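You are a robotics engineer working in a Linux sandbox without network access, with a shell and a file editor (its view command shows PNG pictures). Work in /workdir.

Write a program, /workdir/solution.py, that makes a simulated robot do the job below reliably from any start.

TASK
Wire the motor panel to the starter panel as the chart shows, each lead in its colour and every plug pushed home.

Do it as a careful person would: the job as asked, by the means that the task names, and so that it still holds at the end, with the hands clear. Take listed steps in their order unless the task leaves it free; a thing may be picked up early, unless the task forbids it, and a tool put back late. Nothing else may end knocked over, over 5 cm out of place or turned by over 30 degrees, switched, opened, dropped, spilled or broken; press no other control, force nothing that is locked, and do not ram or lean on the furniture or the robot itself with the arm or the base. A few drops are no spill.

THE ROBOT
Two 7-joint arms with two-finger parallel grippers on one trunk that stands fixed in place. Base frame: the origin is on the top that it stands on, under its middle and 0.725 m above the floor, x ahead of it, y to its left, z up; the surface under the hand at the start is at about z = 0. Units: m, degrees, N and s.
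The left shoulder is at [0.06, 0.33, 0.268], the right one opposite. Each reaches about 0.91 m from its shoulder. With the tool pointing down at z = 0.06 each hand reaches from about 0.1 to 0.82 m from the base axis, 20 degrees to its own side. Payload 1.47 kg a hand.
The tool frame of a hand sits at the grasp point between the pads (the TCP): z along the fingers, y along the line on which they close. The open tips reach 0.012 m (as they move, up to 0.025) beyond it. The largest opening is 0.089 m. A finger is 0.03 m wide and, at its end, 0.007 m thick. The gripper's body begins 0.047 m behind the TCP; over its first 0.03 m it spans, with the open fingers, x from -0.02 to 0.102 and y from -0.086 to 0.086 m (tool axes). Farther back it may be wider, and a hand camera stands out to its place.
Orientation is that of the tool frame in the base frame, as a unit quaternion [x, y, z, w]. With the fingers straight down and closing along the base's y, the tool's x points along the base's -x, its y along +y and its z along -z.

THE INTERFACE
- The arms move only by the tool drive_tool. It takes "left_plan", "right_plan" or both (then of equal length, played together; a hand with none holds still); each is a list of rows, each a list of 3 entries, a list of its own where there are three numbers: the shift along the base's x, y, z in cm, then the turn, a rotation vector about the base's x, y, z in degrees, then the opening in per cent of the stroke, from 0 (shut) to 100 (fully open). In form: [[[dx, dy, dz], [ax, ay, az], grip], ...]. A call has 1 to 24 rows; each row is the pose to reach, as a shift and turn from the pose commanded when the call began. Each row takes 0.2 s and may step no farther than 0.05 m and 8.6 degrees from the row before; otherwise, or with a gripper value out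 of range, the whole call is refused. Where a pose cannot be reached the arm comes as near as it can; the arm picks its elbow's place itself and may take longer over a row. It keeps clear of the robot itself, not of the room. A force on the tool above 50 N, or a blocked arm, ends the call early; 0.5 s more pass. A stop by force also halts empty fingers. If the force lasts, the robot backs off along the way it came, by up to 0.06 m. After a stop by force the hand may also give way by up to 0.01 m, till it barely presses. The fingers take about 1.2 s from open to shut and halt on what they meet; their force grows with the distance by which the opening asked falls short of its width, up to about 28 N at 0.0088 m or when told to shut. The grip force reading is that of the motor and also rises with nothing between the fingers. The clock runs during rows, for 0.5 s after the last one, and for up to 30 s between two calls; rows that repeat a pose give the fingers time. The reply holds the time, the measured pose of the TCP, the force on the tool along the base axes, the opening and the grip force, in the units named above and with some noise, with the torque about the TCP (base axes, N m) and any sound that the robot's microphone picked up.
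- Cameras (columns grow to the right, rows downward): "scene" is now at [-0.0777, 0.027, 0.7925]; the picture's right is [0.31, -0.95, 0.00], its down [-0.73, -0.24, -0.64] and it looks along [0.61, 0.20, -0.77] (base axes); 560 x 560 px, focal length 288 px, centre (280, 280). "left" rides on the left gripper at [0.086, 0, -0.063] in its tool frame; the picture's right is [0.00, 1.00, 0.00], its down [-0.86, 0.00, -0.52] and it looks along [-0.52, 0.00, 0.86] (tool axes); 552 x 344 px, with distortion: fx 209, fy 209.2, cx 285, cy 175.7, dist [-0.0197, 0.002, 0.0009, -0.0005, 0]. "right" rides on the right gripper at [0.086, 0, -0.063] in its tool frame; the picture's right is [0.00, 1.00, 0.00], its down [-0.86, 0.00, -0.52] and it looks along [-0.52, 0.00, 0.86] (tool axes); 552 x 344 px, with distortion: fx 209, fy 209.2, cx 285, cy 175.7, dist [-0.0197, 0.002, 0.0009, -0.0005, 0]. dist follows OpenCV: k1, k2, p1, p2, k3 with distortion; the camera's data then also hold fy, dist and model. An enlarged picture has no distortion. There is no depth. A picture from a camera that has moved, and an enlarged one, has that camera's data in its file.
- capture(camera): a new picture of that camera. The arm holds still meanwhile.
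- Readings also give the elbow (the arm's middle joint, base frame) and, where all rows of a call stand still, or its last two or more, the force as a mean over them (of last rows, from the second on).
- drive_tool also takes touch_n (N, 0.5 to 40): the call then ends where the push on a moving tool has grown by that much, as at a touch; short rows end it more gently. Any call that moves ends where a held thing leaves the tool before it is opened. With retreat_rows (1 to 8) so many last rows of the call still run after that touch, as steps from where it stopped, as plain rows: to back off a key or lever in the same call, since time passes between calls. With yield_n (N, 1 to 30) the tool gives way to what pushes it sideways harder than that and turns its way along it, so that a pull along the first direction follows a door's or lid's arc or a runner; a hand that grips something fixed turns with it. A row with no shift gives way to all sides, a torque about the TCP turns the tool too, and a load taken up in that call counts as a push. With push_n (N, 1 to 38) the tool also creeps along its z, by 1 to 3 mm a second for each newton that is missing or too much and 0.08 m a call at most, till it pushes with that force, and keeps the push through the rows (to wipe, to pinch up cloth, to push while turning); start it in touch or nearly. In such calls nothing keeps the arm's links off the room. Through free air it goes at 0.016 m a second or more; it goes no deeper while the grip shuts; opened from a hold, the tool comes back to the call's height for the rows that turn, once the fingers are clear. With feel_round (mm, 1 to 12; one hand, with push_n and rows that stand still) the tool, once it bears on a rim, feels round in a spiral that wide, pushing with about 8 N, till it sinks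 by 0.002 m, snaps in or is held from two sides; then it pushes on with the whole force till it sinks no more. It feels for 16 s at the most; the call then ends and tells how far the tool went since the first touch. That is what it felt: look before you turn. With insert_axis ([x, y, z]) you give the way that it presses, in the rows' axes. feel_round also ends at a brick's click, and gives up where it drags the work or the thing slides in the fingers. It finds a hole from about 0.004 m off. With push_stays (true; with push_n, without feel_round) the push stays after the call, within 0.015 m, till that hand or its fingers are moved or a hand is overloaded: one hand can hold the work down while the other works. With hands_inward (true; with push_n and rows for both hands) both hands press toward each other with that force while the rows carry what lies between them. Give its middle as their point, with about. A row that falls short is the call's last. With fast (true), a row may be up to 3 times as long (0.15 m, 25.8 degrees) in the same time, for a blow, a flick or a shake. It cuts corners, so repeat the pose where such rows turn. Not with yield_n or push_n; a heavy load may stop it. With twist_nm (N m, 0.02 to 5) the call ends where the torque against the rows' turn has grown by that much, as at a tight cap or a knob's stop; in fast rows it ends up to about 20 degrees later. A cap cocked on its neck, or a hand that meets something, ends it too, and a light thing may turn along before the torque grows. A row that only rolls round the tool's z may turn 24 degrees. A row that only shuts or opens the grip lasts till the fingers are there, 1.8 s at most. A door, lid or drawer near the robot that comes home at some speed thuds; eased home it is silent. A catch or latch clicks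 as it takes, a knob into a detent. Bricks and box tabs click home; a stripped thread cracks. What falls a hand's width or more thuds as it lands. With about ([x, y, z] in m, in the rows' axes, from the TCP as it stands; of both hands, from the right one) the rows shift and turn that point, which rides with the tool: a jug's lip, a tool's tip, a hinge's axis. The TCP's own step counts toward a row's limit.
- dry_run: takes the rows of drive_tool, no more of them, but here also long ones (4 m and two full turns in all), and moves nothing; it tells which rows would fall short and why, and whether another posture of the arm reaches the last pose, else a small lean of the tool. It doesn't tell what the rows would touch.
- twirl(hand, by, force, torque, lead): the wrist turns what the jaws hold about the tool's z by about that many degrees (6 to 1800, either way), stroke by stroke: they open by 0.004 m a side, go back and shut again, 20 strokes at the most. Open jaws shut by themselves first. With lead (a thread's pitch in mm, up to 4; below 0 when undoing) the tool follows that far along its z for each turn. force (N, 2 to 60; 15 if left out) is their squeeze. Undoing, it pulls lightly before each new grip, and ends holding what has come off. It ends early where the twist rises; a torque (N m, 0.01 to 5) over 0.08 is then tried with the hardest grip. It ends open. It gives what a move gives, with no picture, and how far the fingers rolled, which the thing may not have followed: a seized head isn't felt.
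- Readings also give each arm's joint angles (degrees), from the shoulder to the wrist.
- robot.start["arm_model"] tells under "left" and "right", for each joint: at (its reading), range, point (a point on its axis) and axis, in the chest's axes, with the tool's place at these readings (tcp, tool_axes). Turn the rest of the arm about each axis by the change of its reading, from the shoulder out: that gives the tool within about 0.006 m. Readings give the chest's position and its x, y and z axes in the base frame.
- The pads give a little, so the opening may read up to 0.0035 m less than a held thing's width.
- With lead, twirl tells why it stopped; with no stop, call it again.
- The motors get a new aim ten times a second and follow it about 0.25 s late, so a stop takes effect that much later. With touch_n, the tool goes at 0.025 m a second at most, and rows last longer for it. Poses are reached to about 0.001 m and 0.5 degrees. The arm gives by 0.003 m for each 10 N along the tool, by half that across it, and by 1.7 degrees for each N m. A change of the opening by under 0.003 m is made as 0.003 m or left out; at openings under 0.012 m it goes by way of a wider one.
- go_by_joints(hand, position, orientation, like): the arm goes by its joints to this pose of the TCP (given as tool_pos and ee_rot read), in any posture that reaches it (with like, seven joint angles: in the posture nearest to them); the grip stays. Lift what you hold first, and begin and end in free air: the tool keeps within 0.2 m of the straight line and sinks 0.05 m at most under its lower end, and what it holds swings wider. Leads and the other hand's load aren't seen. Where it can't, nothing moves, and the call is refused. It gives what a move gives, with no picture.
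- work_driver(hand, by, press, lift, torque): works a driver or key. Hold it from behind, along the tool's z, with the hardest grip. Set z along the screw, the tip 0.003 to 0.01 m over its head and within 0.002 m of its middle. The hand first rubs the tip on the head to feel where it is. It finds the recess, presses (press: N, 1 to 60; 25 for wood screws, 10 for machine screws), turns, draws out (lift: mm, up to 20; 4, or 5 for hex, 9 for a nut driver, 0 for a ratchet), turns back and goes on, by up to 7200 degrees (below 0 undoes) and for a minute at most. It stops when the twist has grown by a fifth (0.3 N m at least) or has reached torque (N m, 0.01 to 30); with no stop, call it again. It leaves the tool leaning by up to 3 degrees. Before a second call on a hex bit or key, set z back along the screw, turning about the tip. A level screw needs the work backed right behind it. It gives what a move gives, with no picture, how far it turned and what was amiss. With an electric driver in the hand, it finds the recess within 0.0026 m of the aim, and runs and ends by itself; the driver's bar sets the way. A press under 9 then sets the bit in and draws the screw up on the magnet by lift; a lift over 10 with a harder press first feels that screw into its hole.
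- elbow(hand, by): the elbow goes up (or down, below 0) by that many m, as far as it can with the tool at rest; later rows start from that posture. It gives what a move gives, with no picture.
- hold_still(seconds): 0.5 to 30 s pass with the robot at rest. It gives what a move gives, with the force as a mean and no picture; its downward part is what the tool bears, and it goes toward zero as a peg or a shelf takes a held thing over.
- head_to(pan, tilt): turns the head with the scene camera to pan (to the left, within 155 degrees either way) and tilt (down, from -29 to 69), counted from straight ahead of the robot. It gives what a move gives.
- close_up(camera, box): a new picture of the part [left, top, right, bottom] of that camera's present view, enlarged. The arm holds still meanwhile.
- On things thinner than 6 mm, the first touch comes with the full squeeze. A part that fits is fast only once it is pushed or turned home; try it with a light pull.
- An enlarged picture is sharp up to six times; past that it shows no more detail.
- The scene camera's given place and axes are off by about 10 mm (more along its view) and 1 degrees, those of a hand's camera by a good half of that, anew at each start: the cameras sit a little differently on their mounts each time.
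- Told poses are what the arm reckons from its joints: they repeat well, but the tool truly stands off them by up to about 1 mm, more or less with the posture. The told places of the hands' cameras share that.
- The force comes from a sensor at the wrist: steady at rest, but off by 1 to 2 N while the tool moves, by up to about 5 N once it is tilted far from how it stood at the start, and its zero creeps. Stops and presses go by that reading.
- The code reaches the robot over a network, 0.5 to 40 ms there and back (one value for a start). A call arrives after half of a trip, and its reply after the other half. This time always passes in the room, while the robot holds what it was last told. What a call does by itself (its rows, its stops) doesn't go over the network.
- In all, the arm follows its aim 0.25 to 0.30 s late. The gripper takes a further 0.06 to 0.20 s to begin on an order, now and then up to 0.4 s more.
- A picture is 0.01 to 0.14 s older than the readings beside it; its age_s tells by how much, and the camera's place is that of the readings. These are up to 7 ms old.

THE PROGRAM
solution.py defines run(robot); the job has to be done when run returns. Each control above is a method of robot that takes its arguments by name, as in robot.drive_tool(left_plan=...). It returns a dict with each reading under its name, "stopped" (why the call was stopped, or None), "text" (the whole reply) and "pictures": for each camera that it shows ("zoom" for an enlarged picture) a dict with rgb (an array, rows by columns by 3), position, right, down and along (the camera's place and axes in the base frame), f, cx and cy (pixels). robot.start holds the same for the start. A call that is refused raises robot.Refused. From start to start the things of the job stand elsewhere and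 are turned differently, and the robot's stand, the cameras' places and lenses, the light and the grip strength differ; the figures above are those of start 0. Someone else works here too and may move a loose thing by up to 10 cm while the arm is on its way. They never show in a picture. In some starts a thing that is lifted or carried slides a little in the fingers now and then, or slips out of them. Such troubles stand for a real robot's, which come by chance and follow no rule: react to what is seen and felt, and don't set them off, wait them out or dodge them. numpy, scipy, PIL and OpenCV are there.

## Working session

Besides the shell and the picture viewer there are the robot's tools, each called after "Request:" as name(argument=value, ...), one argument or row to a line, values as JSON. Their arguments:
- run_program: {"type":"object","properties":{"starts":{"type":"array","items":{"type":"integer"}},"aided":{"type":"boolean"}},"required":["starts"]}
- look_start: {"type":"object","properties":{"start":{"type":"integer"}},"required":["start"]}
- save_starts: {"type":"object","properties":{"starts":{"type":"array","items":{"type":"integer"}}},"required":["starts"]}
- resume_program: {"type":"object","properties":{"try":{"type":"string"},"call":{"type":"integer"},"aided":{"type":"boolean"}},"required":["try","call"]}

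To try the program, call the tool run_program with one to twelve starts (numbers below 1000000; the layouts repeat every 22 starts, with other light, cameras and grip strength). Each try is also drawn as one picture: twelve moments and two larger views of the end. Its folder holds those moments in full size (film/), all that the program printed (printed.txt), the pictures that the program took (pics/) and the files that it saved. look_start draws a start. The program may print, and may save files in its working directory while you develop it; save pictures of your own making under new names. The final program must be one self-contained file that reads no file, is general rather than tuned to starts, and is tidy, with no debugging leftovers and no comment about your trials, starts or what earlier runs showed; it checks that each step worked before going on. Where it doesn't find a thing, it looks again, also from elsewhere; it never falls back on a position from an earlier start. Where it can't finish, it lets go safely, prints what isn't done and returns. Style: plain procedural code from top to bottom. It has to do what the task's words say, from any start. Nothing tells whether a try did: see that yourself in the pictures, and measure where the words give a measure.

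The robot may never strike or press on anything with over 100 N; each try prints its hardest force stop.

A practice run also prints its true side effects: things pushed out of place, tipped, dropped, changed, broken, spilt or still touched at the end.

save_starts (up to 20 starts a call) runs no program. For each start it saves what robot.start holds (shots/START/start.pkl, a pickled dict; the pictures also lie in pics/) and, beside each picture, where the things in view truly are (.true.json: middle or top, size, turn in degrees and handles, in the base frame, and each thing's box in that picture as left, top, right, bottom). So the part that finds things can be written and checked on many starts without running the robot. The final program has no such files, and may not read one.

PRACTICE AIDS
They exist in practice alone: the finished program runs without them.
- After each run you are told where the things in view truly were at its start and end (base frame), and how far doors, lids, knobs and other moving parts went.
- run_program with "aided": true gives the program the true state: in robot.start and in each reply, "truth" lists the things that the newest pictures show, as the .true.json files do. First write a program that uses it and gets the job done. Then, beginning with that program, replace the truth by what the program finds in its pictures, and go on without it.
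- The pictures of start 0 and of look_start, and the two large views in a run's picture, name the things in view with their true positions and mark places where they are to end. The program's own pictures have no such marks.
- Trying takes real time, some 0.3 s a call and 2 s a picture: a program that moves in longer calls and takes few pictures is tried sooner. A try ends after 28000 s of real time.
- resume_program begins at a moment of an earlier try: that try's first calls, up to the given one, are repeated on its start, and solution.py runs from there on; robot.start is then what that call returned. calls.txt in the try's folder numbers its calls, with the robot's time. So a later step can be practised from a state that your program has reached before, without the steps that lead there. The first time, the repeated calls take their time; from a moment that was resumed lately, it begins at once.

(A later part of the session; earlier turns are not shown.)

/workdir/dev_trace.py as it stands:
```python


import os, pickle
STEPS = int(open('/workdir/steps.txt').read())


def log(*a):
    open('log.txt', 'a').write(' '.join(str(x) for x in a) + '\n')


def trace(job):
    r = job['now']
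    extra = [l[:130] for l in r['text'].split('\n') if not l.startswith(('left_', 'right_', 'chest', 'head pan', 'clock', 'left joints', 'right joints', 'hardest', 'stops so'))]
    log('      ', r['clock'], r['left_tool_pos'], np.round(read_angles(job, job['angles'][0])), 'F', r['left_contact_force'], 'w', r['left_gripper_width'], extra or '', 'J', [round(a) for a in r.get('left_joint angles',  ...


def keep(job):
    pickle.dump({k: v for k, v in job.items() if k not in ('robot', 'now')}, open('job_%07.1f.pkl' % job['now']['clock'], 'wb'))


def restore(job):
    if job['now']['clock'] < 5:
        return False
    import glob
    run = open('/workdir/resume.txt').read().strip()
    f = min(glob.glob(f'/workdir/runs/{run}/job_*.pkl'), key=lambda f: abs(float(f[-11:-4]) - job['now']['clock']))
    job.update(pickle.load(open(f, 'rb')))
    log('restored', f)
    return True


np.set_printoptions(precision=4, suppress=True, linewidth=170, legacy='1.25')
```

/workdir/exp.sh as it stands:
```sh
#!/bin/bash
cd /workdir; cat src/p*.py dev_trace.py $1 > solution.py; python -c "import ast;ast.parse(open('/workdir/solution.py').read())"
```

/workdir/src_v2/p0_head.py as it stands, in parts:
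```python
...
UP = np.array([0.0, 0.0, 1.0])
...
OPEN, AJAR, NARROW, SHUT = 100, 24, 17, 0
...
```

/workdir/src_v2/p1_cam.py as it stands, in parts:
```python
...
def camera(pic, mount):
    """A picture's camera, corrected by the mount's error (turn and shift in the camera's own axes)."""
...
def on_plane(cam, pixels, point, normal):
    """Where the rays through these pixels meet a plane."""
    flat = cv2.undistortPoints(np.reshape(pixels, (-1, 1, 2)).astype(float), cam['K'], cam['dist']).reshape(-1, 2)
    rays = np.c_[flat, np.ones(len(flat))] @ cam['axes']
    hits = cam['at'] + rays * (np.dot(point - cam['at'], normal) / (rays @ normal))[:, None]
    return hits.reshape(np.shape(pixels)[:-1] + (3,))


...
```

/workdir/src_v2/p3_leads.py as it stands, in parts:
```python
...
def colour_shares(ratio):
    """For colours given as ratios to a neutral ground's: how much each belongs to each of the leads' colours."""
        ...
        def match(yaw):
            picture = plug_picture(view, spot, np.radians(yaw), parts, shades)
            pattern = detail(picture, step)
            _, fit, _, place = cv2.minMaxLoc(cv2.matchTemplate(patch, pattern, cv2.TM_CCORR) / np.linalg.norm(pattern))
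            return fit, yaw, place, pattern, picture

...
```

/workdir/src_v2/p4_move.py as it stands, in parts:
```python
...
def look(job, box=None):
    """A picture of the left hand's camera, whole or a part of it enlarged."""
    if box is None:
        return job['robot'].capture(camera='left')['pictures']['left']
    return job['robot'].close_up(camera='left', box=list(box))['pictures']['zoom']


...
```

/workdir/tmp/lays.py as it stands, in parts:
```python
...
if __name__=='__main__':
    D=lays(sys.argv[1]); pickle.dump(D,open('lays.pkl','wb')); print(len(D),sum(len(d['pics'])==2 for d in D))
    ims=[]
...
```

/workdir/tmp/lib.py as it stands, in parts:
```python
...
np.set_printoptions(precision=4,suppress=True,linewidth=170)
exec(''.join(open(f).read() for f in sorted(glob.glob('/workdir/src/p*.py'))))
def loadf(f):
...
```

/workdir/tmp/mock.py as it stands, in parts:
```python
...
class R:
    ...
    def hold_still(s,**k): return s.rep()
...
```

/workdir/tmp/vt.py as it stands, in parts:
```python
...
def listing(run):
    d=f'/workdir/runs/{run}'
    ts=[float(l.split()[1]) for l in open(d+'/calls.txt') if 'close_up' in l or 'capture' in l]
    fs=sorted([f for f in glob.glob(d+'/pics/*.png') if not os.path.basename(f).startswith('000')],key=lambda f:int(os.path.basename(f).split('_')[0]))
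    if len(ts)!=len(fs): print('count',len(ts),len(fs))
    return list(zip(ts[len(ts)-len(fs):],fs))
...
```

View /workdir/tmp/a.png

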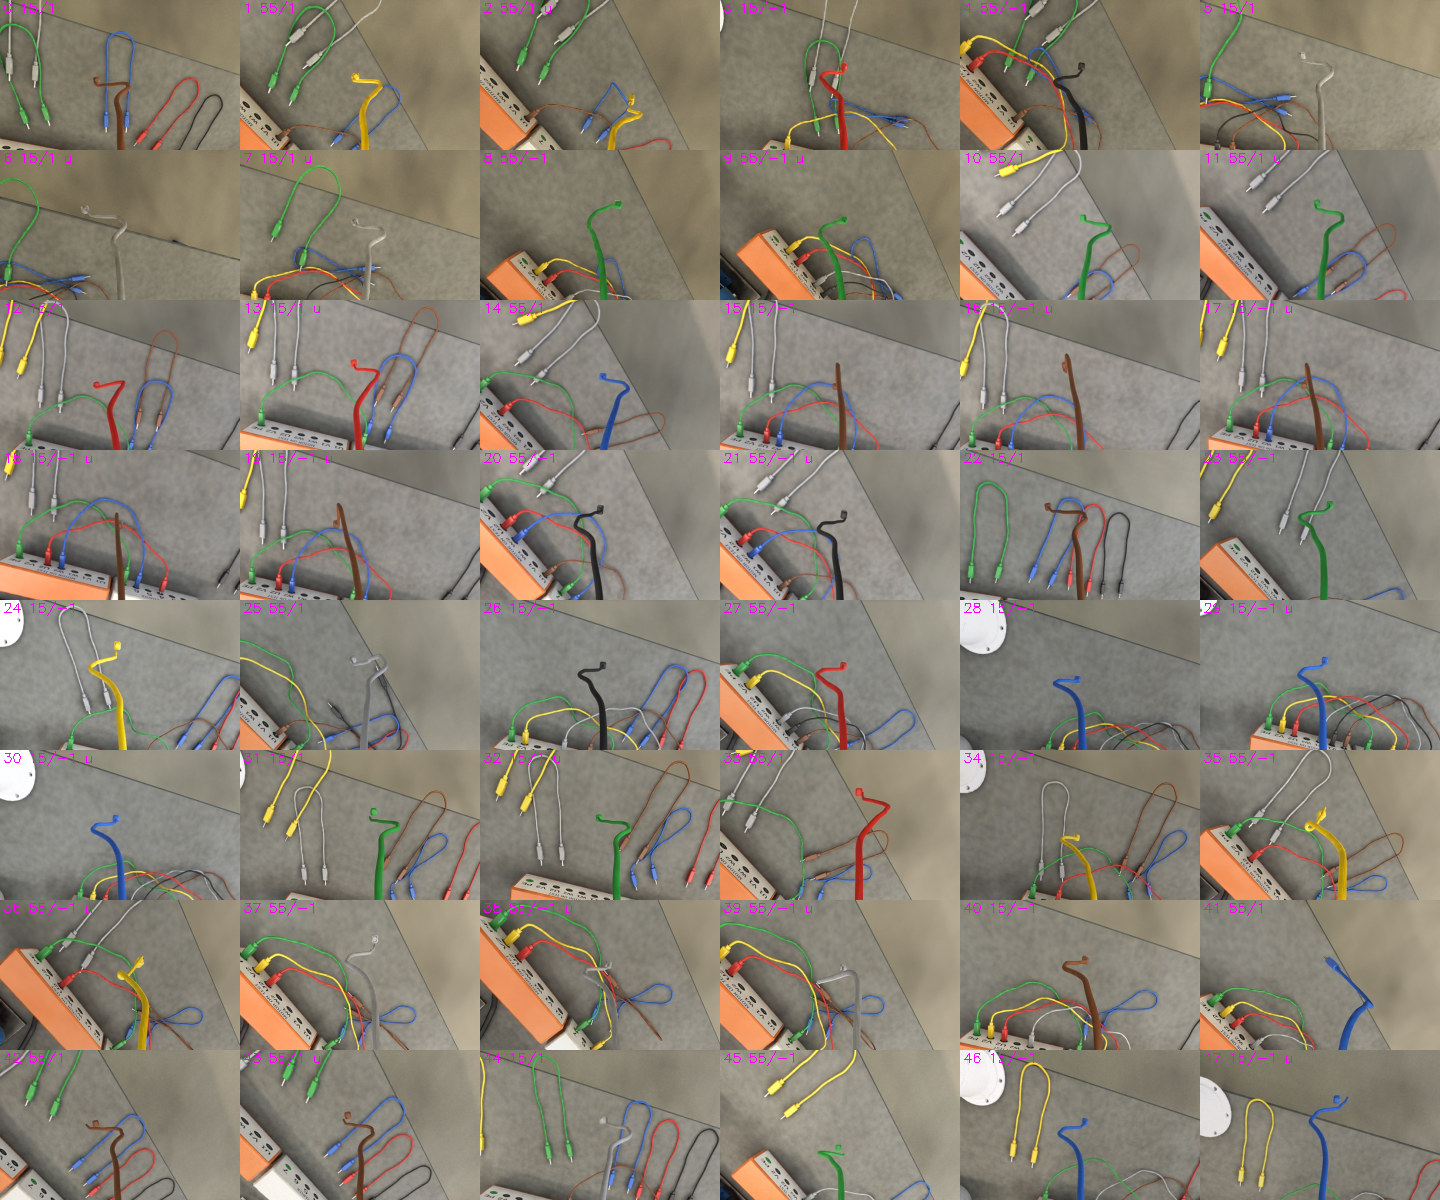

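```bash
cd /workdir/tmp; cat > lays2.py <<'E'
import pickle,json,numpy as np,cv2,sys
exec(''.join(open('/workdir/src/'+f).read() for f in ('p0_head.py','p1_cam.py','p2_sock.py','p3_leads.py')))
from scipy.sparse.csgraph import dijkstra
D=pickle.load(open('lays.pkl','rb'))
def load(f):
    p=json.load(open(f[:-3]+'json')); p['rgb']=cv2.imread(f)[...,::-1].copy(); return p
def end(cam,colour):
    rgb=cv2.GaussianBlur(cam['rgb'].astype(np.float32),(0,0),1)+6
    m=colour_shares(rgb/np.median(rgb.reshape(-1,3),0))[colour]>0.5
    m=cv2.morphologyEx(m.astype(np.uint8),cv2.MORPH_CLOSE,np.ones((7,7),np.uint8))
    h,w=m.shape; cur=np.zeros_like(m); cur[-2:,w//2-70:w//2+70]=1; cur&=m; last=cur
    hist=[]
    while True:
        nx=cv2.dilate(cur,np.ones((3,3),np.uint8))&m
        if (nx==cur).all(): break
        hist.append(nx-cur); cur=nx
    if len(hist)<30: return None
    return np.argwhere(sum(hist[-12:]))[:,::-1].mean(0)
ims=[]
for n,d in enumerate(D):
    d['ends']=[]
    for f in d['pics']:
        cam=camera(load(f),d['mount']); e=end(cam,d['colour'])
        d['ends'].append(None if e is None else on_plane(cam,e,0.13*UP,UP))
    im=cam['rgb'][...,::-1].copy()
    if e is not None: cv2.circle(im,tuple(int(v) for v in e),14,(255,0,255),2)
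    im=cv2.resize(im[:,100:452],(123,120),interpolation=cv2.INTER_AREA); cv2.putText(im,'%d'%n,(3,12),0,0.45,(255,0,255),1); ims.append(im)
while len(ims)%12: ims.append(ims[0]*0)
cv2.imwrite('a.png',np.vstack([np.hstack(ims[i:i+12]) for i in range(0,len(ims),12)]))
pickle.dump(D,open('lays2.pkl','wb'))
for n,d in sorted(enumerate(D),key=lambda x:(x[1]['yaw'],x[1]['hand'],x[1]['tool'][1])):
    e=d['ends']; r=d['res']
    print('%3d %s %d/%2d%s'%(n,d['colour'][:4].ljust(4),d['yaw'],d['hand'],'u' if d['un'] else ' '),'ty %3.0f'%(1e3*d['tool'][1]),'span %3.0f'%(1e3*(d['socket'][0]-d['landing'][0])),
      'hang',[None if x is None else (round(1e3*(x[0]-d['landing'][0])),round(1e3*x[1])) for x in e][1],'->',r and (round(1e3*(r[0][0]-d['landing'][0])),round(1e3*r[0][1]),round(r[1]),r[2]))
E
python lays2.py
```

```text
 18 brow 15/-1u ty 170 span 210 hang (-261, 49) -> (-15, 208, -74, 0.86)
 29 blue 15/-1u ty 188 span 160 hang (-38, 260) -> (-16, 227, -81, 0.92)
 95 grey 15/-1u ty 189 span 220 hang (-181, 92) -> (1, 234, -70, 0.9)
 17 brow 15/-1u ty 222 span 230 hang (-72, 284) -> (200, 328, -168, 0.57)
 96 grey 15/-1u ty 242 span 240 hang None -> (-9, 305, -87, 0.87)
 19 brow 15/-1u ty 243 span 190 hang (-85, 305) -> (15, 268, -80, 0.93)
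 15 brow 15/-1  ty 243 span 210 hang (-49, 305) -> (-22, 256, -83, 0.95)
 56 blac 15/-1  ty 243 span 210 hang (-37, 306) -> (5, 308, -81, 0.82)
 75 yell 15/-1  ty 244 span 190 hang (-42, 283) -> (29, 319, -114, 0.91)
 94 grey 15/-1  ty 244 span 220 hang None -> (232, 182, -166, 0.6)
 61 grey 15/-1  ty 244 span 240 hang (-33, 247) -> (-10, 302, -87, 0.84)
117 blue 15/-1  ty 244 span 210 hang (-39, 306) -> (-11, 282, -81, 0.94)
 28 blue 15/-1  ty 244 span 220 hang (-41, 284) -> (226, 194, -163, 0.51)
 53 yell 15/-1  ty 244 span 130 hang (-100, 355) -> (-23, 349, -97, 0.92)
 79 blac 15/-1  ty 244 span 200 hang (-41, 281) -> None
  3 red  15/-1  ty 245 span 200 hang (-39, 311) -> (4, 321, -87, 0.91)
102 blac 15/-1  ty 245 span 220 hang (-41, 361) -> None
 26 blac 15/-1  ty 245 span 210 hang (-40, 308) -> (2, 325, -88, 0.81)
 24 yell 15/-1  ty 245 span 210 hang (-55, 331) -> (8, 340, -105, 0.93)
 67 blue 15/-1  ty 245 span 210 hang (-27, 311) -> (-18, 271, -78, 0.95)
 34 yell 15/-1  ty 245 span 210 hang (-46, 263) -> (-13, 333, -93, 0.83)
 40 brow 15/-1  ty 245 span 210 hang (-37, 310) -> (5, 338, -90, 0.93)
 50 blac 15/-1  ty 246 span 190 hang (-54, 313) -> (8, 313, -83, 0.83)
 65 yell 15/-1  ty 246 span 210 hang (-32, 279) -> (4, 319, -92, 0.92)
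 88 yell 15/-1  ty 246 span 180 hang (-49, 269) -> (19, 324, -115, 0.89)
 46 blue 15/-1  ty 246 span 210 hang (-36, 308) -> (5, 202, -73, 0.92)
 30 blue 15/-1u ty 247 span 200 hang (-48, 301) -> (10, 316, -90, 0.91)
 48 blue 15/-1u ty 270 span 170 hang (-13, 305) -> (-33, 309, -87, 0.93)
 16 brow 15/-1u ty 278 span 190 hang (-74, 337) -> None
 55 yell 15/-1u ty 303 span 230 hang (-16, 360) -> (6, 352, -87, 0.92)
 47 blue 15/-1u ty 326 span 190 hang (-8, 433) -> (201, 193, 10, 0.54)
 54 yell 15/-1u ty 359 span 150 hang (-55, 366) -> (160, 235, -180, 0.52)
 91 gree 15/ 1u ty 210 span 150 hang (76, 253) -> (-10, 234, -69, 0.93)
 13 red  15/ 1u ty 210 span 190 hang (23, 270) -> (28, 271, -88, 0.9)
109 red  15/ 1u ty 210 span 240 hang (17, 209) -> (-24, 228, -77, 0.92)
 32 gree 15/ 1u ty 210 span 160 hang (29, 263) -> (8, 235, -71, 0.94)
104 gree 15/ 1u ty 210 span 140 hang (31, 248) -> (3, 262, -84, 0.94)
111 red  15/ 1u ty 210 span 200 hang (53, 228) -> (76, 270, -80, 0.92)
 81 gree 15/ 1u ty 211 span 150 hang (21, 277) -> (2, 217, -66, 0.95)
124 red  15/ 1u ty 260 span 220 hang (24, 316) -> (-4, 301, -94, 0.94)
 52 brow 15/ 1  ty 264 span 240 hang (33, 276) -> (72, 349, -105, 0.9)
  0 brow 15/ 1  ty 265 span 240 hang (27, 288) -> (68, 364, -90, 0.86)
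115 brow 15/ 1  ty 265 span 240 hang (12, 342) -> (14, 315, -97, 0.97)
 69 gree 15/ 1  ty 265 span 160 hang (36, 280) -> (-17, 314, -94, 0.93)
 12 red  15/ 1  ty 265 span 210 hang (-12, 277) -> (163, 309, -162, 0.52)
 90 gree 15/ 1  ty 265 span 170 hang (16, 308) -> None
 98 blue 15/ 1  ty 266 span 220 hang (-26, 317) -> (5, 316, -96, 0.93)
122 red  15/ 1  ty 266 span 160 hang (22, 293) -> (40, 236, -60, 0.89)
 22 brow 15/ 1  ty 266 span 200 hang (37, 327) -> (88, 336, -90, 0.88)
103 gree 15/ 1  ty 266 span 160 hang (38, 349) -> (192, 214, 168, 0.57)
  5 grey 15/ 1  ty 266 span 140 hang (124, 260) -> (260, 198, 93, 0.82)
 63 grey 15/ 1  ty 266 span 180 hang None -> (41, 354, -106, 0.8)
 31 gree 15/ 1  ty 266 span 180 hang (51, 321) -> (199, 207, -180, 0.52)
 72 red  15/ 1  ty 266 span 240 hang (-17, 283) -> (59, 319, -96, 0.91)
108 red  15/ 1  ty 267 span 220 hang (63, 350) -> (207, 374, -163, 0.67)
 80 gree 15/ 1  ty 267 span 170 hang (23, 298) -> None
 84 red  15/ 1  ty 267 span 230 hang (17, 311) -> (30, 309, -87, 0.88)
 44 grey 15/ 1  ty 268 span 200 hang (76, 263) -> (45, 314, -93, 0.86)
110 red  15/ 1u ty 268 span 220 hang (32, 330) -> (208, 375, -164, 0.69)
  7 grey 15/ 1u ty 290 span 180 hang (75, 289) -> (24, 324, -88, 0.83)
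123 red  15/ 1u ty 316 span 200 hang (39, 387) -> (215, 139, 3, 0.52)
  6 grey 15/ 1u ty 346 span 140 hang (138, 292) -> (132, 134, -10, 0.67)
100 brow 55/-1u ty 183 span 190 hang (-15, 215) -> (6, 233, -70, 0.91)
  9 gree 55/-1u ty 183 span 180 hang (-31, 226) -> (3, 270, -97, 0.93)
119 yell 55/-1u ty 183 span 190 hang (-27, 216) -> (12, 262, -88, 0.8)
 93 yell 55/-1u ty 184 span 180 hang (-31, 228) -> (-18, 305, -117, 0.87)
113 brow 55/-1u ty 184 span 190 hang (-26, 150) -> (21, 330, -128, 0.96)
 36 yell 55/-1u ty 184 span 190 hang (-24, 248) -> (4, 269, -115, 0.92)
 38 grey 55/-1u ty 184 span 190 hang (29, 53) -> (-37, 212, -87, 0.84)
120 yell 55/-1u ty 214 span 170 hang (4, 261) -> (21, 272, -93, 0.89)
121 yell 55/-1u ty 236 span 210 hang (-3, 265) -> (-29, 276, -90, 0.89)
101 brow 55/-1u ty 237 span 230 hang (-54, 281) -> (-6, 316, -107, 0.94)
 20 blac 55/-1  ty 238 span 220 hang (-52, 285) -> (23, 255, -57, 0.81)
118 yell 55/-1  ty 239 span 210 hang (-39, 251) -> (210, 227, -168, 0.54)
  4 blac 55/-1  ty 239 span 190 hang (-103, 352) -> (-41, 305, -103, 0.79)
 27 red  55/-1  ty 239 span 210 hang (-33, 281) -> (9, 280, -78, 0.93)
 57 gree 55/-1  ty 239 span 200 hang (-33, 277) -> (-9, 251, -83, 0.94)
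 76 grey 55/-1  ty 239 span 210 hang None -> (-59, 256, -125, 0.9)
  8 gree 55/-1  ty 240 span 200 hang (-37, 319) -> (205, 216, -170, 0.53)
 23 gree 55/-1  ty 240 span 170 hang (-40, 300) -> (-15, 331, -113, 0.95)
 92 yell 55/-1  ty 240 span 200 hang (-27, 287) -> (153, 259, 11, 0.57)
 64 gree 55/-1  ty 240 span 200 hang (-3, 224) -> (8, 287, -103, 0.95)
 99 brow 55/-1  ty 240 span 210 hang (7, 258) -> (166, 374, 178, 0.64)
 68 blac 55/-1  ty 240 span 230 hang (-91, 104) -> (-39, 381, -131, 0.8)
112 brow 55/-1  ty 240 span 210 hang (-77, 323) -> (164, 374, 178, 0.58)
 35 yell 55/-1  ty 240 span 210 hang (-43, 283) -> (135, 280, -142, 0.54)
 89 grey 55/-1  ty 240 span 210 hang None -> (-7, 318, -90, 0.86)
 37 grey 55/-1  ty 241 span 210 hang None -> None
 51 yell 55/-1  ty 241 span 160 hang (-13, 268) -> None
 45 gree 55/-1  ty 241 span 200 hang (7, 245) -> (-17, 276, -80, 0.95)
 60 gree 55/-1u ty 247 span 180 hang (-34, 288) -> (-4, 268, -80, 0.94)
 39 grey 55/-1u ty 256 span 170 hang None -> (9, 278, -97, 0.84)
 21 blac 55/-1u ty 275 span 240 hang (-29, 316) -> (-28, 380, -128, 0.74)
 77 grey 55/-1u ty 276 span 190 hang None -> (-38, 234, -80, 0.91)
 59 gree 55/-1u ty 303 span 180 hang (-40, 346) -> (185, 155, 10, 0.55)
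 78 grey 55/-1u ty 328 span 230 hang None -> (14, 391, -163, 0.87)
 58 gree 55/-1u ty 360 span 130 hang (-19, 408) -> (146, 187, -172, 0.5)
 11 gree 55/ 1u ty 250 span 130 hang (-12, 286) -> (-24, 229, -66, 0.94)
  2 yell 55/ 1u ty 250 span 130 hang (86, 310) -> (45, 347, -96, 0.89)
 71 blue 55/ 1u ty 251 span 210 hang (8, 266) -> (36, 256, -66, 0.92)
106 blue 55/ 1u ty 251 span 190 hang (12, 245) -> (-23, 242, -74, 0.93)
 83 blue 55/ 1u ty 252 span 200 hang (5, 283) -> (5, 272, -81, 0.92)
 43 brow 55/ 1u ty 252 span 240 hang (30, 258) -> (-39, 280, -94, 0.94)
 86 brow 55/ 1u ty 252 span 210 hang (11, 307) -> (-2, 253, -71, 0.95)
 87 brow 55/ 1u ty 289 span 230 hang (20, 318) -> (-32, 298, -93, 0.94)
107 blue 55/ 1u ty 298 span 210 hang (-22, 333) -> (36, 316, -87, 0.93)
 14 blue 55/ 1  ty 306 span 180 hang (22, 334) -> (21, 335, -98, 0.93)
116 grey 55/ 1  ty 306 span 210 hang None -> (9, 350, -102, 0.84)
 10 gree 55/ 1  ty 306 span 150 hang (15, 345) -> (149, 228, -13, 0.56)
 25 grey 55/ 1  ty 306 span 210 hang None -> (44, 289, -80, 0.86)
 97 red  55/ 1  ty 306 span 170 hang (3, 328) -> (48, 277, -61, 0.82)
  1 yell 55/ 1  ty 306 span 150 hang (14, 320) -> (186, 253, 158, 0.53)
 70 blue 55/ 1  ty 307 span 190 hang (19, 302) -> (185, 370, -168, 0.56)
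 73 brow 55/ 1  ty 307 span 210 hang (28, 358) -> (-20, 275, -80, 0.95)
114 gree 55/ 1  ty 307 span 200 hang (25, 370) -> (2, 348, -105, 0.94)
 66 red  55/ 1  ty 307 span 210 hang (-5, 371) -> (-28, 275, -87, 0.93)
 33 red  55/ 1  ty 308 span 210 hang (1, 383) -> (-30, 299, -93, 0.94)
105 blue 55/ 1  ty 308 span 210 hang (16, 313) -> None
 62 brow 55/ 1  ty 308 span 210 hang (31, 391) -> (-31, 303, -94, 0.94)
 82 blue 55/ 1  ty 308 span 220 hang (-3, 283) -> (227, 181, -180, 0.55)
 41 blue 55/ 1  ty 308 span 230 hang (14, 356) -> (71, 335, -71, 0.85)
 42 brow 55/ 1  ty 308 span 240 hang (10, 285) -> (255, 185, -178, 0.53)
 85 brow 55/ 1  ty 309 span 230 hang (55, 398) -> (237, 187, 2, 0.51)
 49 red  55/ 1  ty 309 span 210 hang (22, 349) -> (53, 360, -109, 0.94)
 74 brow 55/ 1u ty 328 span 190 hang (47, 361) -> (-12, 300, -83, 0.94)
```

View /workdir/tmp/a.png

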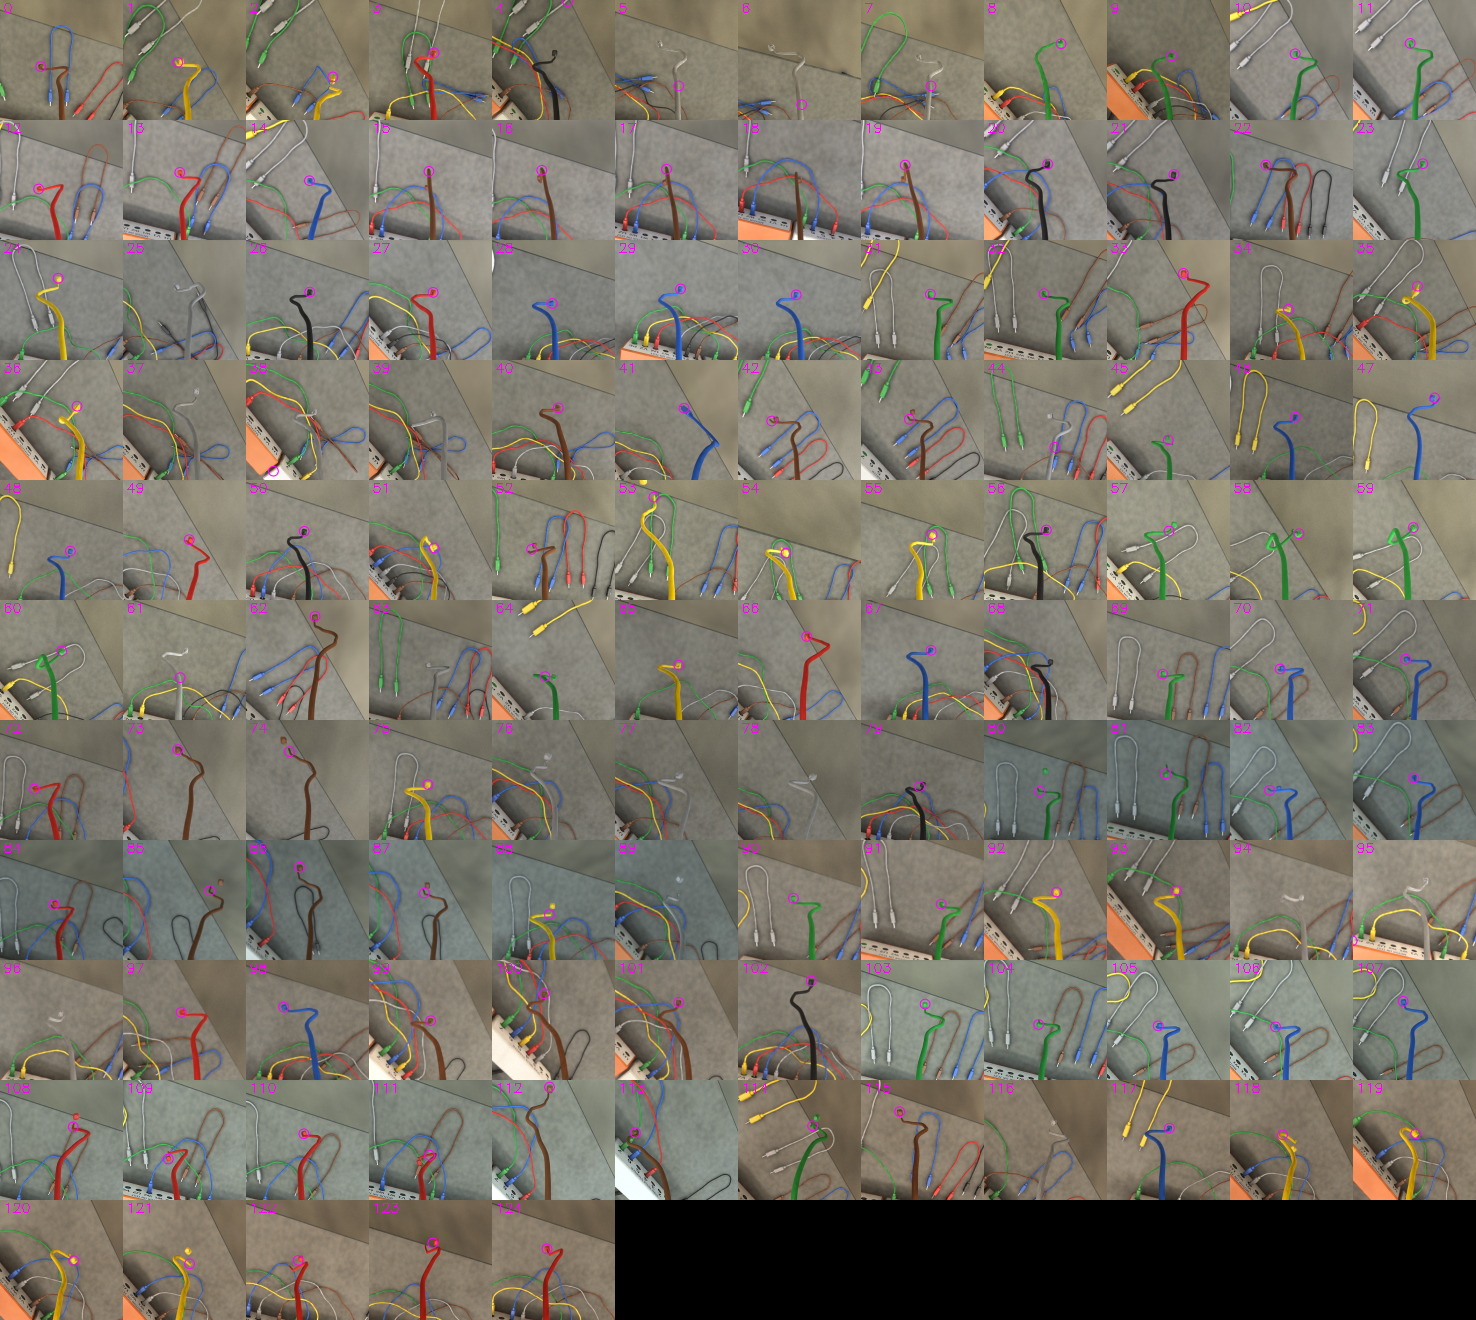

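```bash
cd /workdir; python - <<'E'
import pickle
D=pickle.load(open('/workdir/tmp/lays2.pkl','rb'))
for n,d in enumerate(D):
    if d['t']<100: print(n,d['run'],d['t'],d['colour'],d['yaw'],d['hand'],d['ends'][0],d['ends'][1])
E
grep -n "" runs/019_start8/calls.txt | sed -n '28,40p'
cat > exp_sw.py <<'E'

import time
def run(robot):
    job = {'robot': robot, 'now': robot.start, 'opening': SHUT, 'angles': np.zeros(3), 'heard': ''}
    print(list(robot.start))
    for k in range(36):
        pic = look(job, (165, 0, 405, 150))
        if k % 9 == 8:
            robot.hold_still(seconds=5)
        else:
            time.sleep(0.2)
E
./exp.sh exp_sw.py
```

```text
0 019_start0 65.3 brown 15 1 [0.52383517 0.29317391 0.13      ] [0.52051053 0.28809733 0.13      ]
10 019_start1 65.3 green 55 1 [0.39344609 0.34124479 0.13      ] [0.39461313 0.34499702 0.13      ]
22 019_start11 64.8 brown 15 1 [0.57164205 0.32729737 0.13      ] [0.57149127 0.32713523 0.13      ]
31 019_start12 62.5 green 15 1 [0.40474384 0.3329998  0.13      ] [0.39960034 0.32090658 0.13      ]
42 019_start14 68.9 brown 55 1 [0.51046468 0.28906811 0.13      ] [0.50583962 0.28543192 0.13      ]
52 019_start15 62.7 brown 15 1 [0.5297158  0.27293353 0.13      ] [0.52784679 0.27645221 0.13      ]
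62 019_start19 64.8 brown 55 1 [0.55218347 0.39251152 0.13      ] [0.55528991 0.39108708 0.13      ]
69 019_start2 64.9 green 15 1 [0.40709518 0.28181573 0.13      ] [0.40702616 0.28016339 0.13      ]
80 019_start20 64.9 green 15 1 [0.38039644 0.3040209  0.13      ] [0.38113222 0.29750224 0.13      ]
90 019_start3 66.0 green 15 1 [0.37556227 0.32017419 0.13      ] [0.37534284 0.30821303 0.13      ]
103 019_start7 64.9 green 15 1 [0.40921418 0.34704038 0.13      ] [0.4086497  0.34895565 0.13      ]
114 019_start8 63.4 green 55 1 [0.35201425 0.37202875 0.13      ] [0.35255851 0.37034358 0.13      ]
28:28 47.4 s drive_tool
29:29 48.9 s drive_tool
30:30 50.2 s drive_tool
31:31 51.1 s drive_tool
32:32 52.7 s drive_tool
33:33 58.0 s drive_tool
34:34 63.4 s drive_tool
35:35 63.4 s close_up
36:36 63.4 s close_up
37:37 68.7 s drive_tool
38:38 70.8 s drive_tool
39:39 71.8 s drive_tool
40:40 73.1 s drive_tool
```

Request:
resume_program(
  try="019_start8",
  call=34,
)

```text
start 8: the program ran to its end; ended at 93 s after 40 calls; force stops 0; side effects: sd green a is still touched; picture: runs/021_start8/film.png
truly, at the start (base frame, m): brown test lead middle [0.52, 0.259, 0.003]; brown plug middle [0.539, 0.137, 0.006], turned 176.0 degrees; brown plug middle [0.483, 0.141, 0.006], turned 176.0 degrees; black test lead middle [0.806, 0.294, 0.003]; black plug middle [0.827, 0.172, 0.006], turned -178.0 degrees; black plug middle [0.778, 0.177, 0.006], turned 177.0 degrees; grey test lead middle [0.399, 0.336, 0.003]; grey plug middle [0.4, 0.212, 0.006], turned 167.0 degrees; grey plug middle [0.345, 0.225, 0.006], turned 167.0 degrees; red test lead middle [0.733, 0.247, 0.003]; red plug middle [0.731, 0.126, 0.006], turned 166.0 degrees; red plug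 middle [0.676, 0.137, 0.006], turned 164.0 degrees; yellow test lead middle [0.249, 0.371, 0.001]; yellow plug middle [0.248, 0.248, 0.006], turned 166.0 degrees; yellow plug middle [0.193, 0.261, 0.006], turned 166.0 degrees; blue test lead middle [0.608, 0.286, 0.003]
truly, at the end (base frame, m): brown test lead middle [0.52, 0.259, 0.003]; brown plug middle [0.539, 0.137, 0.006], turned 176.0 degrees; brown plug middle [0.483, 0.141, 0.006], turned 176.0 degrees; black test lead middle [0.806, 0.294, 0.003]; black plug middle [0.827, 0.172, 0.006], turned -178.0 degrees; black plug middle [0.778, 0.177, 0.006], turned 177.0 degrees; grey test lead middle [0.399, 0.336, 0.003]; grey plug middle [0.4, 0.212, 0.006], turned 167.0 degrees; grey plug middle [0.345, 0.225, 0.006], turned 167.0 degrees; red test lead middle [0.733, 0.247, 0.003]; red plug middle [0.731, 0.126, 0.006], turned 166.0 degrees; red plug middle [0.676, 0.137, 0.006], turned 164.0 degrees; yellow test lead middle [0.249, 0.371, 0.001]; yellow plug middle [0.248, 0.248, 0.006], turned 166.0 degrees; yellow plug middle [0.193, 0.261, 0.006], turned 166.0 degrees; blue test lead middle [0.608, 0.286, 0.003]
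['stopped', 'text', 'clock', 'left_tool_pos', 'left_ee_rot', 'left_contact_force', 'left_torque', 'left_gripper_width', 'left_gripper_force', 'left_joint angles', 'left_elbow', 'right_tool_pos', 'right_ee_rot', 'right_contact_force', 'right_torque', 'right_gripper_width', 'right_gripper_force', 'right_joint angles', 'right_elbow', "left joints allow a turn about the tool's z of", 'chest position', 'chest axes', 'head pan, tilt', 'pictures', 'arm_model']
```

```bash
cd /workdir/tmp; cat > sw.py <<'E'
import sys,json,glob,numpy as np,cv2
src=open('lays2.py').read(); exec(src[:src.index('ims=[]')].replace("D=pickle.load(open('lays.pkl','rb'))",''))
from vt import listing
for n,(t,f) in enumerate(listing(sys.argv[1])):
    p=load(f); cam=camera(p,np.zeros(6)); e=end(cam,sys.argv[2])
    q=on_plane(cam,e,0.13*UP,UP) if e is not None else np.zeros(3)
    print('%.1f(%d,%d)'%(t,q[0]*1e3,q[1]*1e3),end='\n' if n%9==8 else ' ')
E
python sw.py 021_start8 green
```

```text
count 49 36
63.4(341,377) 63.6(342,325) 63.8(329,297) 64.1(311,323) 64.3(312,369) 64.5(315,388) 64.7(343,360) 64.9(340,316) 65.2(328,300)
70.7(302,355) 70.9(330,360) 71.1(340,347) 71.3(344,324) 71.6(331,322) 71.8(308,340) 72.0(302,358) 72.2(334,356) 72.4(342,345)
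78.0(336,335) 78.2(319,336) 78.4(305,340) 78.6(309,347) 78.8(328,350) 79.0(342,344) 79.3(338,337) 79.5(322,336) 79.7(308,339)
85.2(324,342) 85.5(324,342) 85.7(324,342) 85.9(324,342) 86.1(324,342) 86.3(324,342) 86.6(324,342) 86.8(324,342) 87.0(324,342)
```

```bash
cd /workdir/tmp; cat > fetches.py <<'E'
import sys,re,glob,numpy as np
array=np.array
for d in sorted(glob.glob('/workdir/runs/'+sys.argv[1])):
    L=open(d+'/log.txt').read().split('\n')
    def P(l):
        m=re.match(r'\s+([\d.]+) (\[.*?\]) \[(.*?)\] F (\[.*?\]) w (\S+)',l)
        return m and (float(m[1]),eval(m[2]),[float(x) for x in m[3].split()],float(m[5]),l)
    for i,l in enumerate(L):
        if l.startswith('STEP') and "'pose'" in l:
            step=eval(l[5:]); colour=step['colour']
            j=next((k for k in range(i+1,len(L)) if L[k].startswith('STEP')),len(L))
            mv=[P(x) for x in L[i+1:j] if P(x)]
            held=[x for x in mv if 0.001<x[3]<0.006]
            ks=[k for k in range(i,j) if L[k].startswith('survey')]
            res=[]
            if ks:
                for x in L[ks[-1]+1:j]:
                    mm=re.match(r'\s+%s \[(.*?)\] yaw (\S+) s([\d.]+)/\S+ t(\S+)'%colour,x)
                    if mm: res.append('(%d,%d %s t%s)'%(*[1e3*float(v) for v in mm[1].split()],mm[2],mm[4]))
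            print(d.split('t')[-1].rjust(2),'%4d'%mv[0][0],colour[:4].ljust(4),'at',(1e3*step['point']).astype(int),'yaw %4.0f p %3.0f'%step['pose'],'B' if step['buried'] else ' ','land %d'%(1e3*step['landing'][0]),'held %d'%len(held),'SLIP' if any('left the tool' in x[4] for x in mv) else '',*res)
E
python fetches.py '019_*'
```

```text
 0  400 red  at [761 338] yaw  -94 p   0 B land 512 held 9  (639,118 -13 t12.0) (779,98 -2 t50.0)
 0  462 red  at [736 296] yaw  -98 p   0 B land 512 held 9  (804,139 -10 t50.0) (625,116 -21 t50.0)
 0  522 red  at [723 300] yaw  -76 p   0 B land 512 held 9  (538,348 -92 t0.0) (546,239 -93 t25.1)
 0  703 blac at [834 307] yaw  -76 p -20   land 510 held 8  (540,377 -103 t10.0) (530,355 -111 t13.8)
 0  766 blac at [713 288] yaw -232 p   0   land 510 held 8  (518,351 -106 t0.0) (623,235 -69 t25.1)
 1  641 blue at [583 310] yaw -104 p   0 B land 465 held 9  (493,326 -97 t0.0) (541,246 -102 t0.0)
 1  891 brow at [604 403] yaw -104 p   0 B land 525 held 9  (643,232 -15 t0.0) (691,383 160 t12.1)
 1 1526 blac at [847 342] yaw  -83 p -20   land 481 held 9  (826,157 43 t50.0) (695,188 22 t24.7)
 1 1566 blac at [736 269] yaw -154 p   0 B land 481 held 9  (766,166 27 t50.0) (699,165 -15 t14.8)
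 1 1604 blac at [702 355] yaw  -70 p   0 B land 481 held 9  (502,331 -90 t0.0) (504,258 -93 t12.9)
11  610 blac at [749 350] yaw  -79 p   0   land 490 held 8  (519,361 -96 t0.0) (520,246 -98 t4.0)
11  704 grey at [224 382] yaw  -79 p  15 B land 436 held 10  (486,242 -94 t12.1) (450,259 -83 t11.3)
11  773 grey at [627 310] yaw  -77 p   0   land 456 held 8  (516,353 -102 t11.0) (518,267 -90 t0.0)
11 1021 red  at [685 351] yaw  -95 p   0 B land 421 held 9  (451,372 -107 t0.0) (458,201 -73 t12.3)
11 1156 blue at [598 365] yaw  -73 p   0 B land 343 held 9  (368,248 -90 t10.3) (362,323 -85 t0.0)
12  498 yell at [272 428] yaw -106 p   0   land 388 held 8  (491,370 -97 t0.4) (442,235 -81 t12.3)
12  978 grey at [279 343] yaw  -89 p   5 B land 456 held 9  (475,242 -88 t3.7) (470,295 -85 t0.0)
12 1409 brow at [684 265] yaw -166 p   0 B land 474 held 9  (496,336 -88 t0.0) (499,242 -88 t12.0)
12 1648 blue at [674 282] yaw  -96 p   0 B land 334 held 9  (392,281 -45 t0.0) (376,363 -54 t0.0)
12 1904 blac at [867 292] yaw  -98 p -25   land 540 held 9 
14  423 blue at [584 381] yaw  -80 p   0 B land 355 held 9  (376,339 -92 t0.0) (378,239 -84 t13.9)
14  865 red  at [669 365] yaw  -84 p   0 B land 423 held 6 SLIP (382,288 100 t0.0) (393,240 110 t13.4)
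14 1330 blac at [773 371] yaw  -90 p  -5   land 512 held 8  (537,287 -69 t10.0) (531,263 -88 t14.4)
14 1421 blac at [728 305] yaw -182 p   0   land 512 held 8  (533,356 -102 t0.0) (554,237 -94 t19.4)
14 1634 yell at [190 380] yaw  -95 p  25   land 439 held 9  (504,246 -92 t32.6) (490,264 -85 t37.1)
14 1707 yell at [666 257] yaw -220 p   0 B land 439 held 9  (458,316 -88 t0.5) (483,224 -69 t14.2)
15  759 blac at [754 364] yaw  -79 p   0   land 491 held 8  (515,355 -90 t0.0) (527,246 -98 t5.5)
15 1025 gree at [363 372] yaw  -80 p   0 B land 450 held 9  (478,338 -92 t0.3) (463,301 -102 t6.0)
15 1625 grey at [360 333] yaw -102 p   0 B land 426 held 9  (447,310 -78 t0.0) (452,248 -96 t4.6)
15 1773 blue at [573 352] yaw  -60 p   0 B land 384 held 9 
19  312 yell at [225 456] yaw  -88 p  10   land 388 held 0  (234,275 -8 t50.0) (177,275 -10 t50.0)
19  338 yell at [237 459] yaw -108 p  10   land 388 held 0  (234,276 -8 t50.0) (178,276 -10 t50.0)
19  363 yell at [209 457] yaw  -54 p  10   land 388 held 0  (234,275 -8 t50.0) (178,275 -10 t50.0)
19  391 yell at [252 450] yaw -141 p  10   land 388 held 8  (385,250 -78 t7.7) (452,199 -63 t13.3)
19  444 yell at [583 321] yaw -122 p   0 B land 388 held 9  (413,345 -88 t0.0) (419,254 -88 t5.1)
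19  583 red  at [688 373] yaw  -84 p   0 B land 422 held 5 SLIP (672,326 82 t1.6) (650,242 70 t10.5)
19  727 blue at [612 371] yaw  -63 p   0 B land 354 held 9  (377,345 -93 t0.0) (372,255 -93 t6.3)
19  866 blac at [704 272] yaw  -51 p   0   land 470 held 8  (495,254 -94 t12.0) (492,331 -85 t0.0)
 2  744 brow at [473 332] yaw  -88 p   0 B land 526 held 9  (550,253 -97 t0.0) (554,353 -96 t0.0)
 2 1305 grey at [298 333] yaw  -92 p   0 B land 458 held 9  (498,256 -107 t13.5) (473,304 -81 t0.0)
 2 1741 blac at [895 312] yaw  -92 p -35   land 502 held 7  (863,149 3 t50.0) (783,182 -7 t50.0)
 2 1801 blac at [850 361] yaw  -88 p -20   land 502 held 9  (838,144 36 t50.0)
 2 1857 blac at [722 318] yaw  -90 p   0   land 502 held 8  (528,331 -84 t0.0) (533,240 -93 t12.2)
20  598 brow at [488 380] yaw  -92 p   0 B land 502 held 9  (527,276 -106 t0.6) (523,338 -87 t0.0)
20 1426 grey at [269 328] yaw  -95 p  10 B land 454 held 9  (486,258 -107 t13.8) (467,325 -96 t0.0)
20 1711 blac at [589 275] yaw  -22 p   0   land 478 held 0  (650,291 -119 t5.6) (780,196 74 t50.0)
20 1786 blac at [792 198] yaw   63 p  10   land 478 held 0  (651,291 -119 t6.5) (774,215 56 t50.0)
20 1840 blac at [598 288] yaw  -40 p   0   land 478 held 0  (774,219 53 t50.0) (770,200 80 t50.0)
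20 1876 blac at [609 297] yaw  -80 p   0   land 478 held 8 
 3  411 grey at [255 351] yaw  -79 p  10 B land 445 held 9  (493,210 -97 t12.1) (462,270 -77 t0.0)
 3 1352 brow at [599 308] yaw -141 p   0 B land 523 held 9  (554,243 -87 t11.6) (536,334 -90 t0.0)
 3 1795 blac at [722 263] yaw  -54 p   0   land 479 held 8  (507,372 -106 t0.0) (515,246 -98 t12.1)
 7  942 brow at [534 343] yaw -100 p   0 B land 525 held 9  (553,228 -84 t6.2) (549,342 -90 t0.0)
 7 1166 blac at [831 297] yaw  -92 p -15   land 491 held 9  (802,136 30 t50.0) (777,193 30 t50.0)
 7 1202 blac at [676 260] yaw   10 p   0   land 491 held 9 
 7 1271 grey at [282 358] yaw -102 p   5 B land 457 held 9  (481,280 -100 t24.9) (476,264 -88 t27.7)
 7 1339 grey at [679 274] yaw -176 p   0 B land 457 held 0 
 8  206 brow at [523 337] yaw  -87 p   0 B land 493 held 9  (519,244 -100 t0.0) (523,338 -81 t3.6)
 8  456 grey at [411 412] yaw -102 p   0 B land 454 held 9  (474,244 -93 t0.4) (478,352 -96 t0.6)
 8  698 blue at [576 363] yaw  -83 p   0 B land 352 held 9  (372,351 -98 t0.2) (366,236 -85 t13.2)
 8  964 yell at [269 439] yaw -118 p   0   land 386 held 8  (391,293 -90 t0.0) (427,221 -90 t13.7)
 8 1492 red  at [749 323] yaw  -98 p   0 B land 470 held 7  (755,219 37 t0.0) (688,192 53 t14.3)
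```

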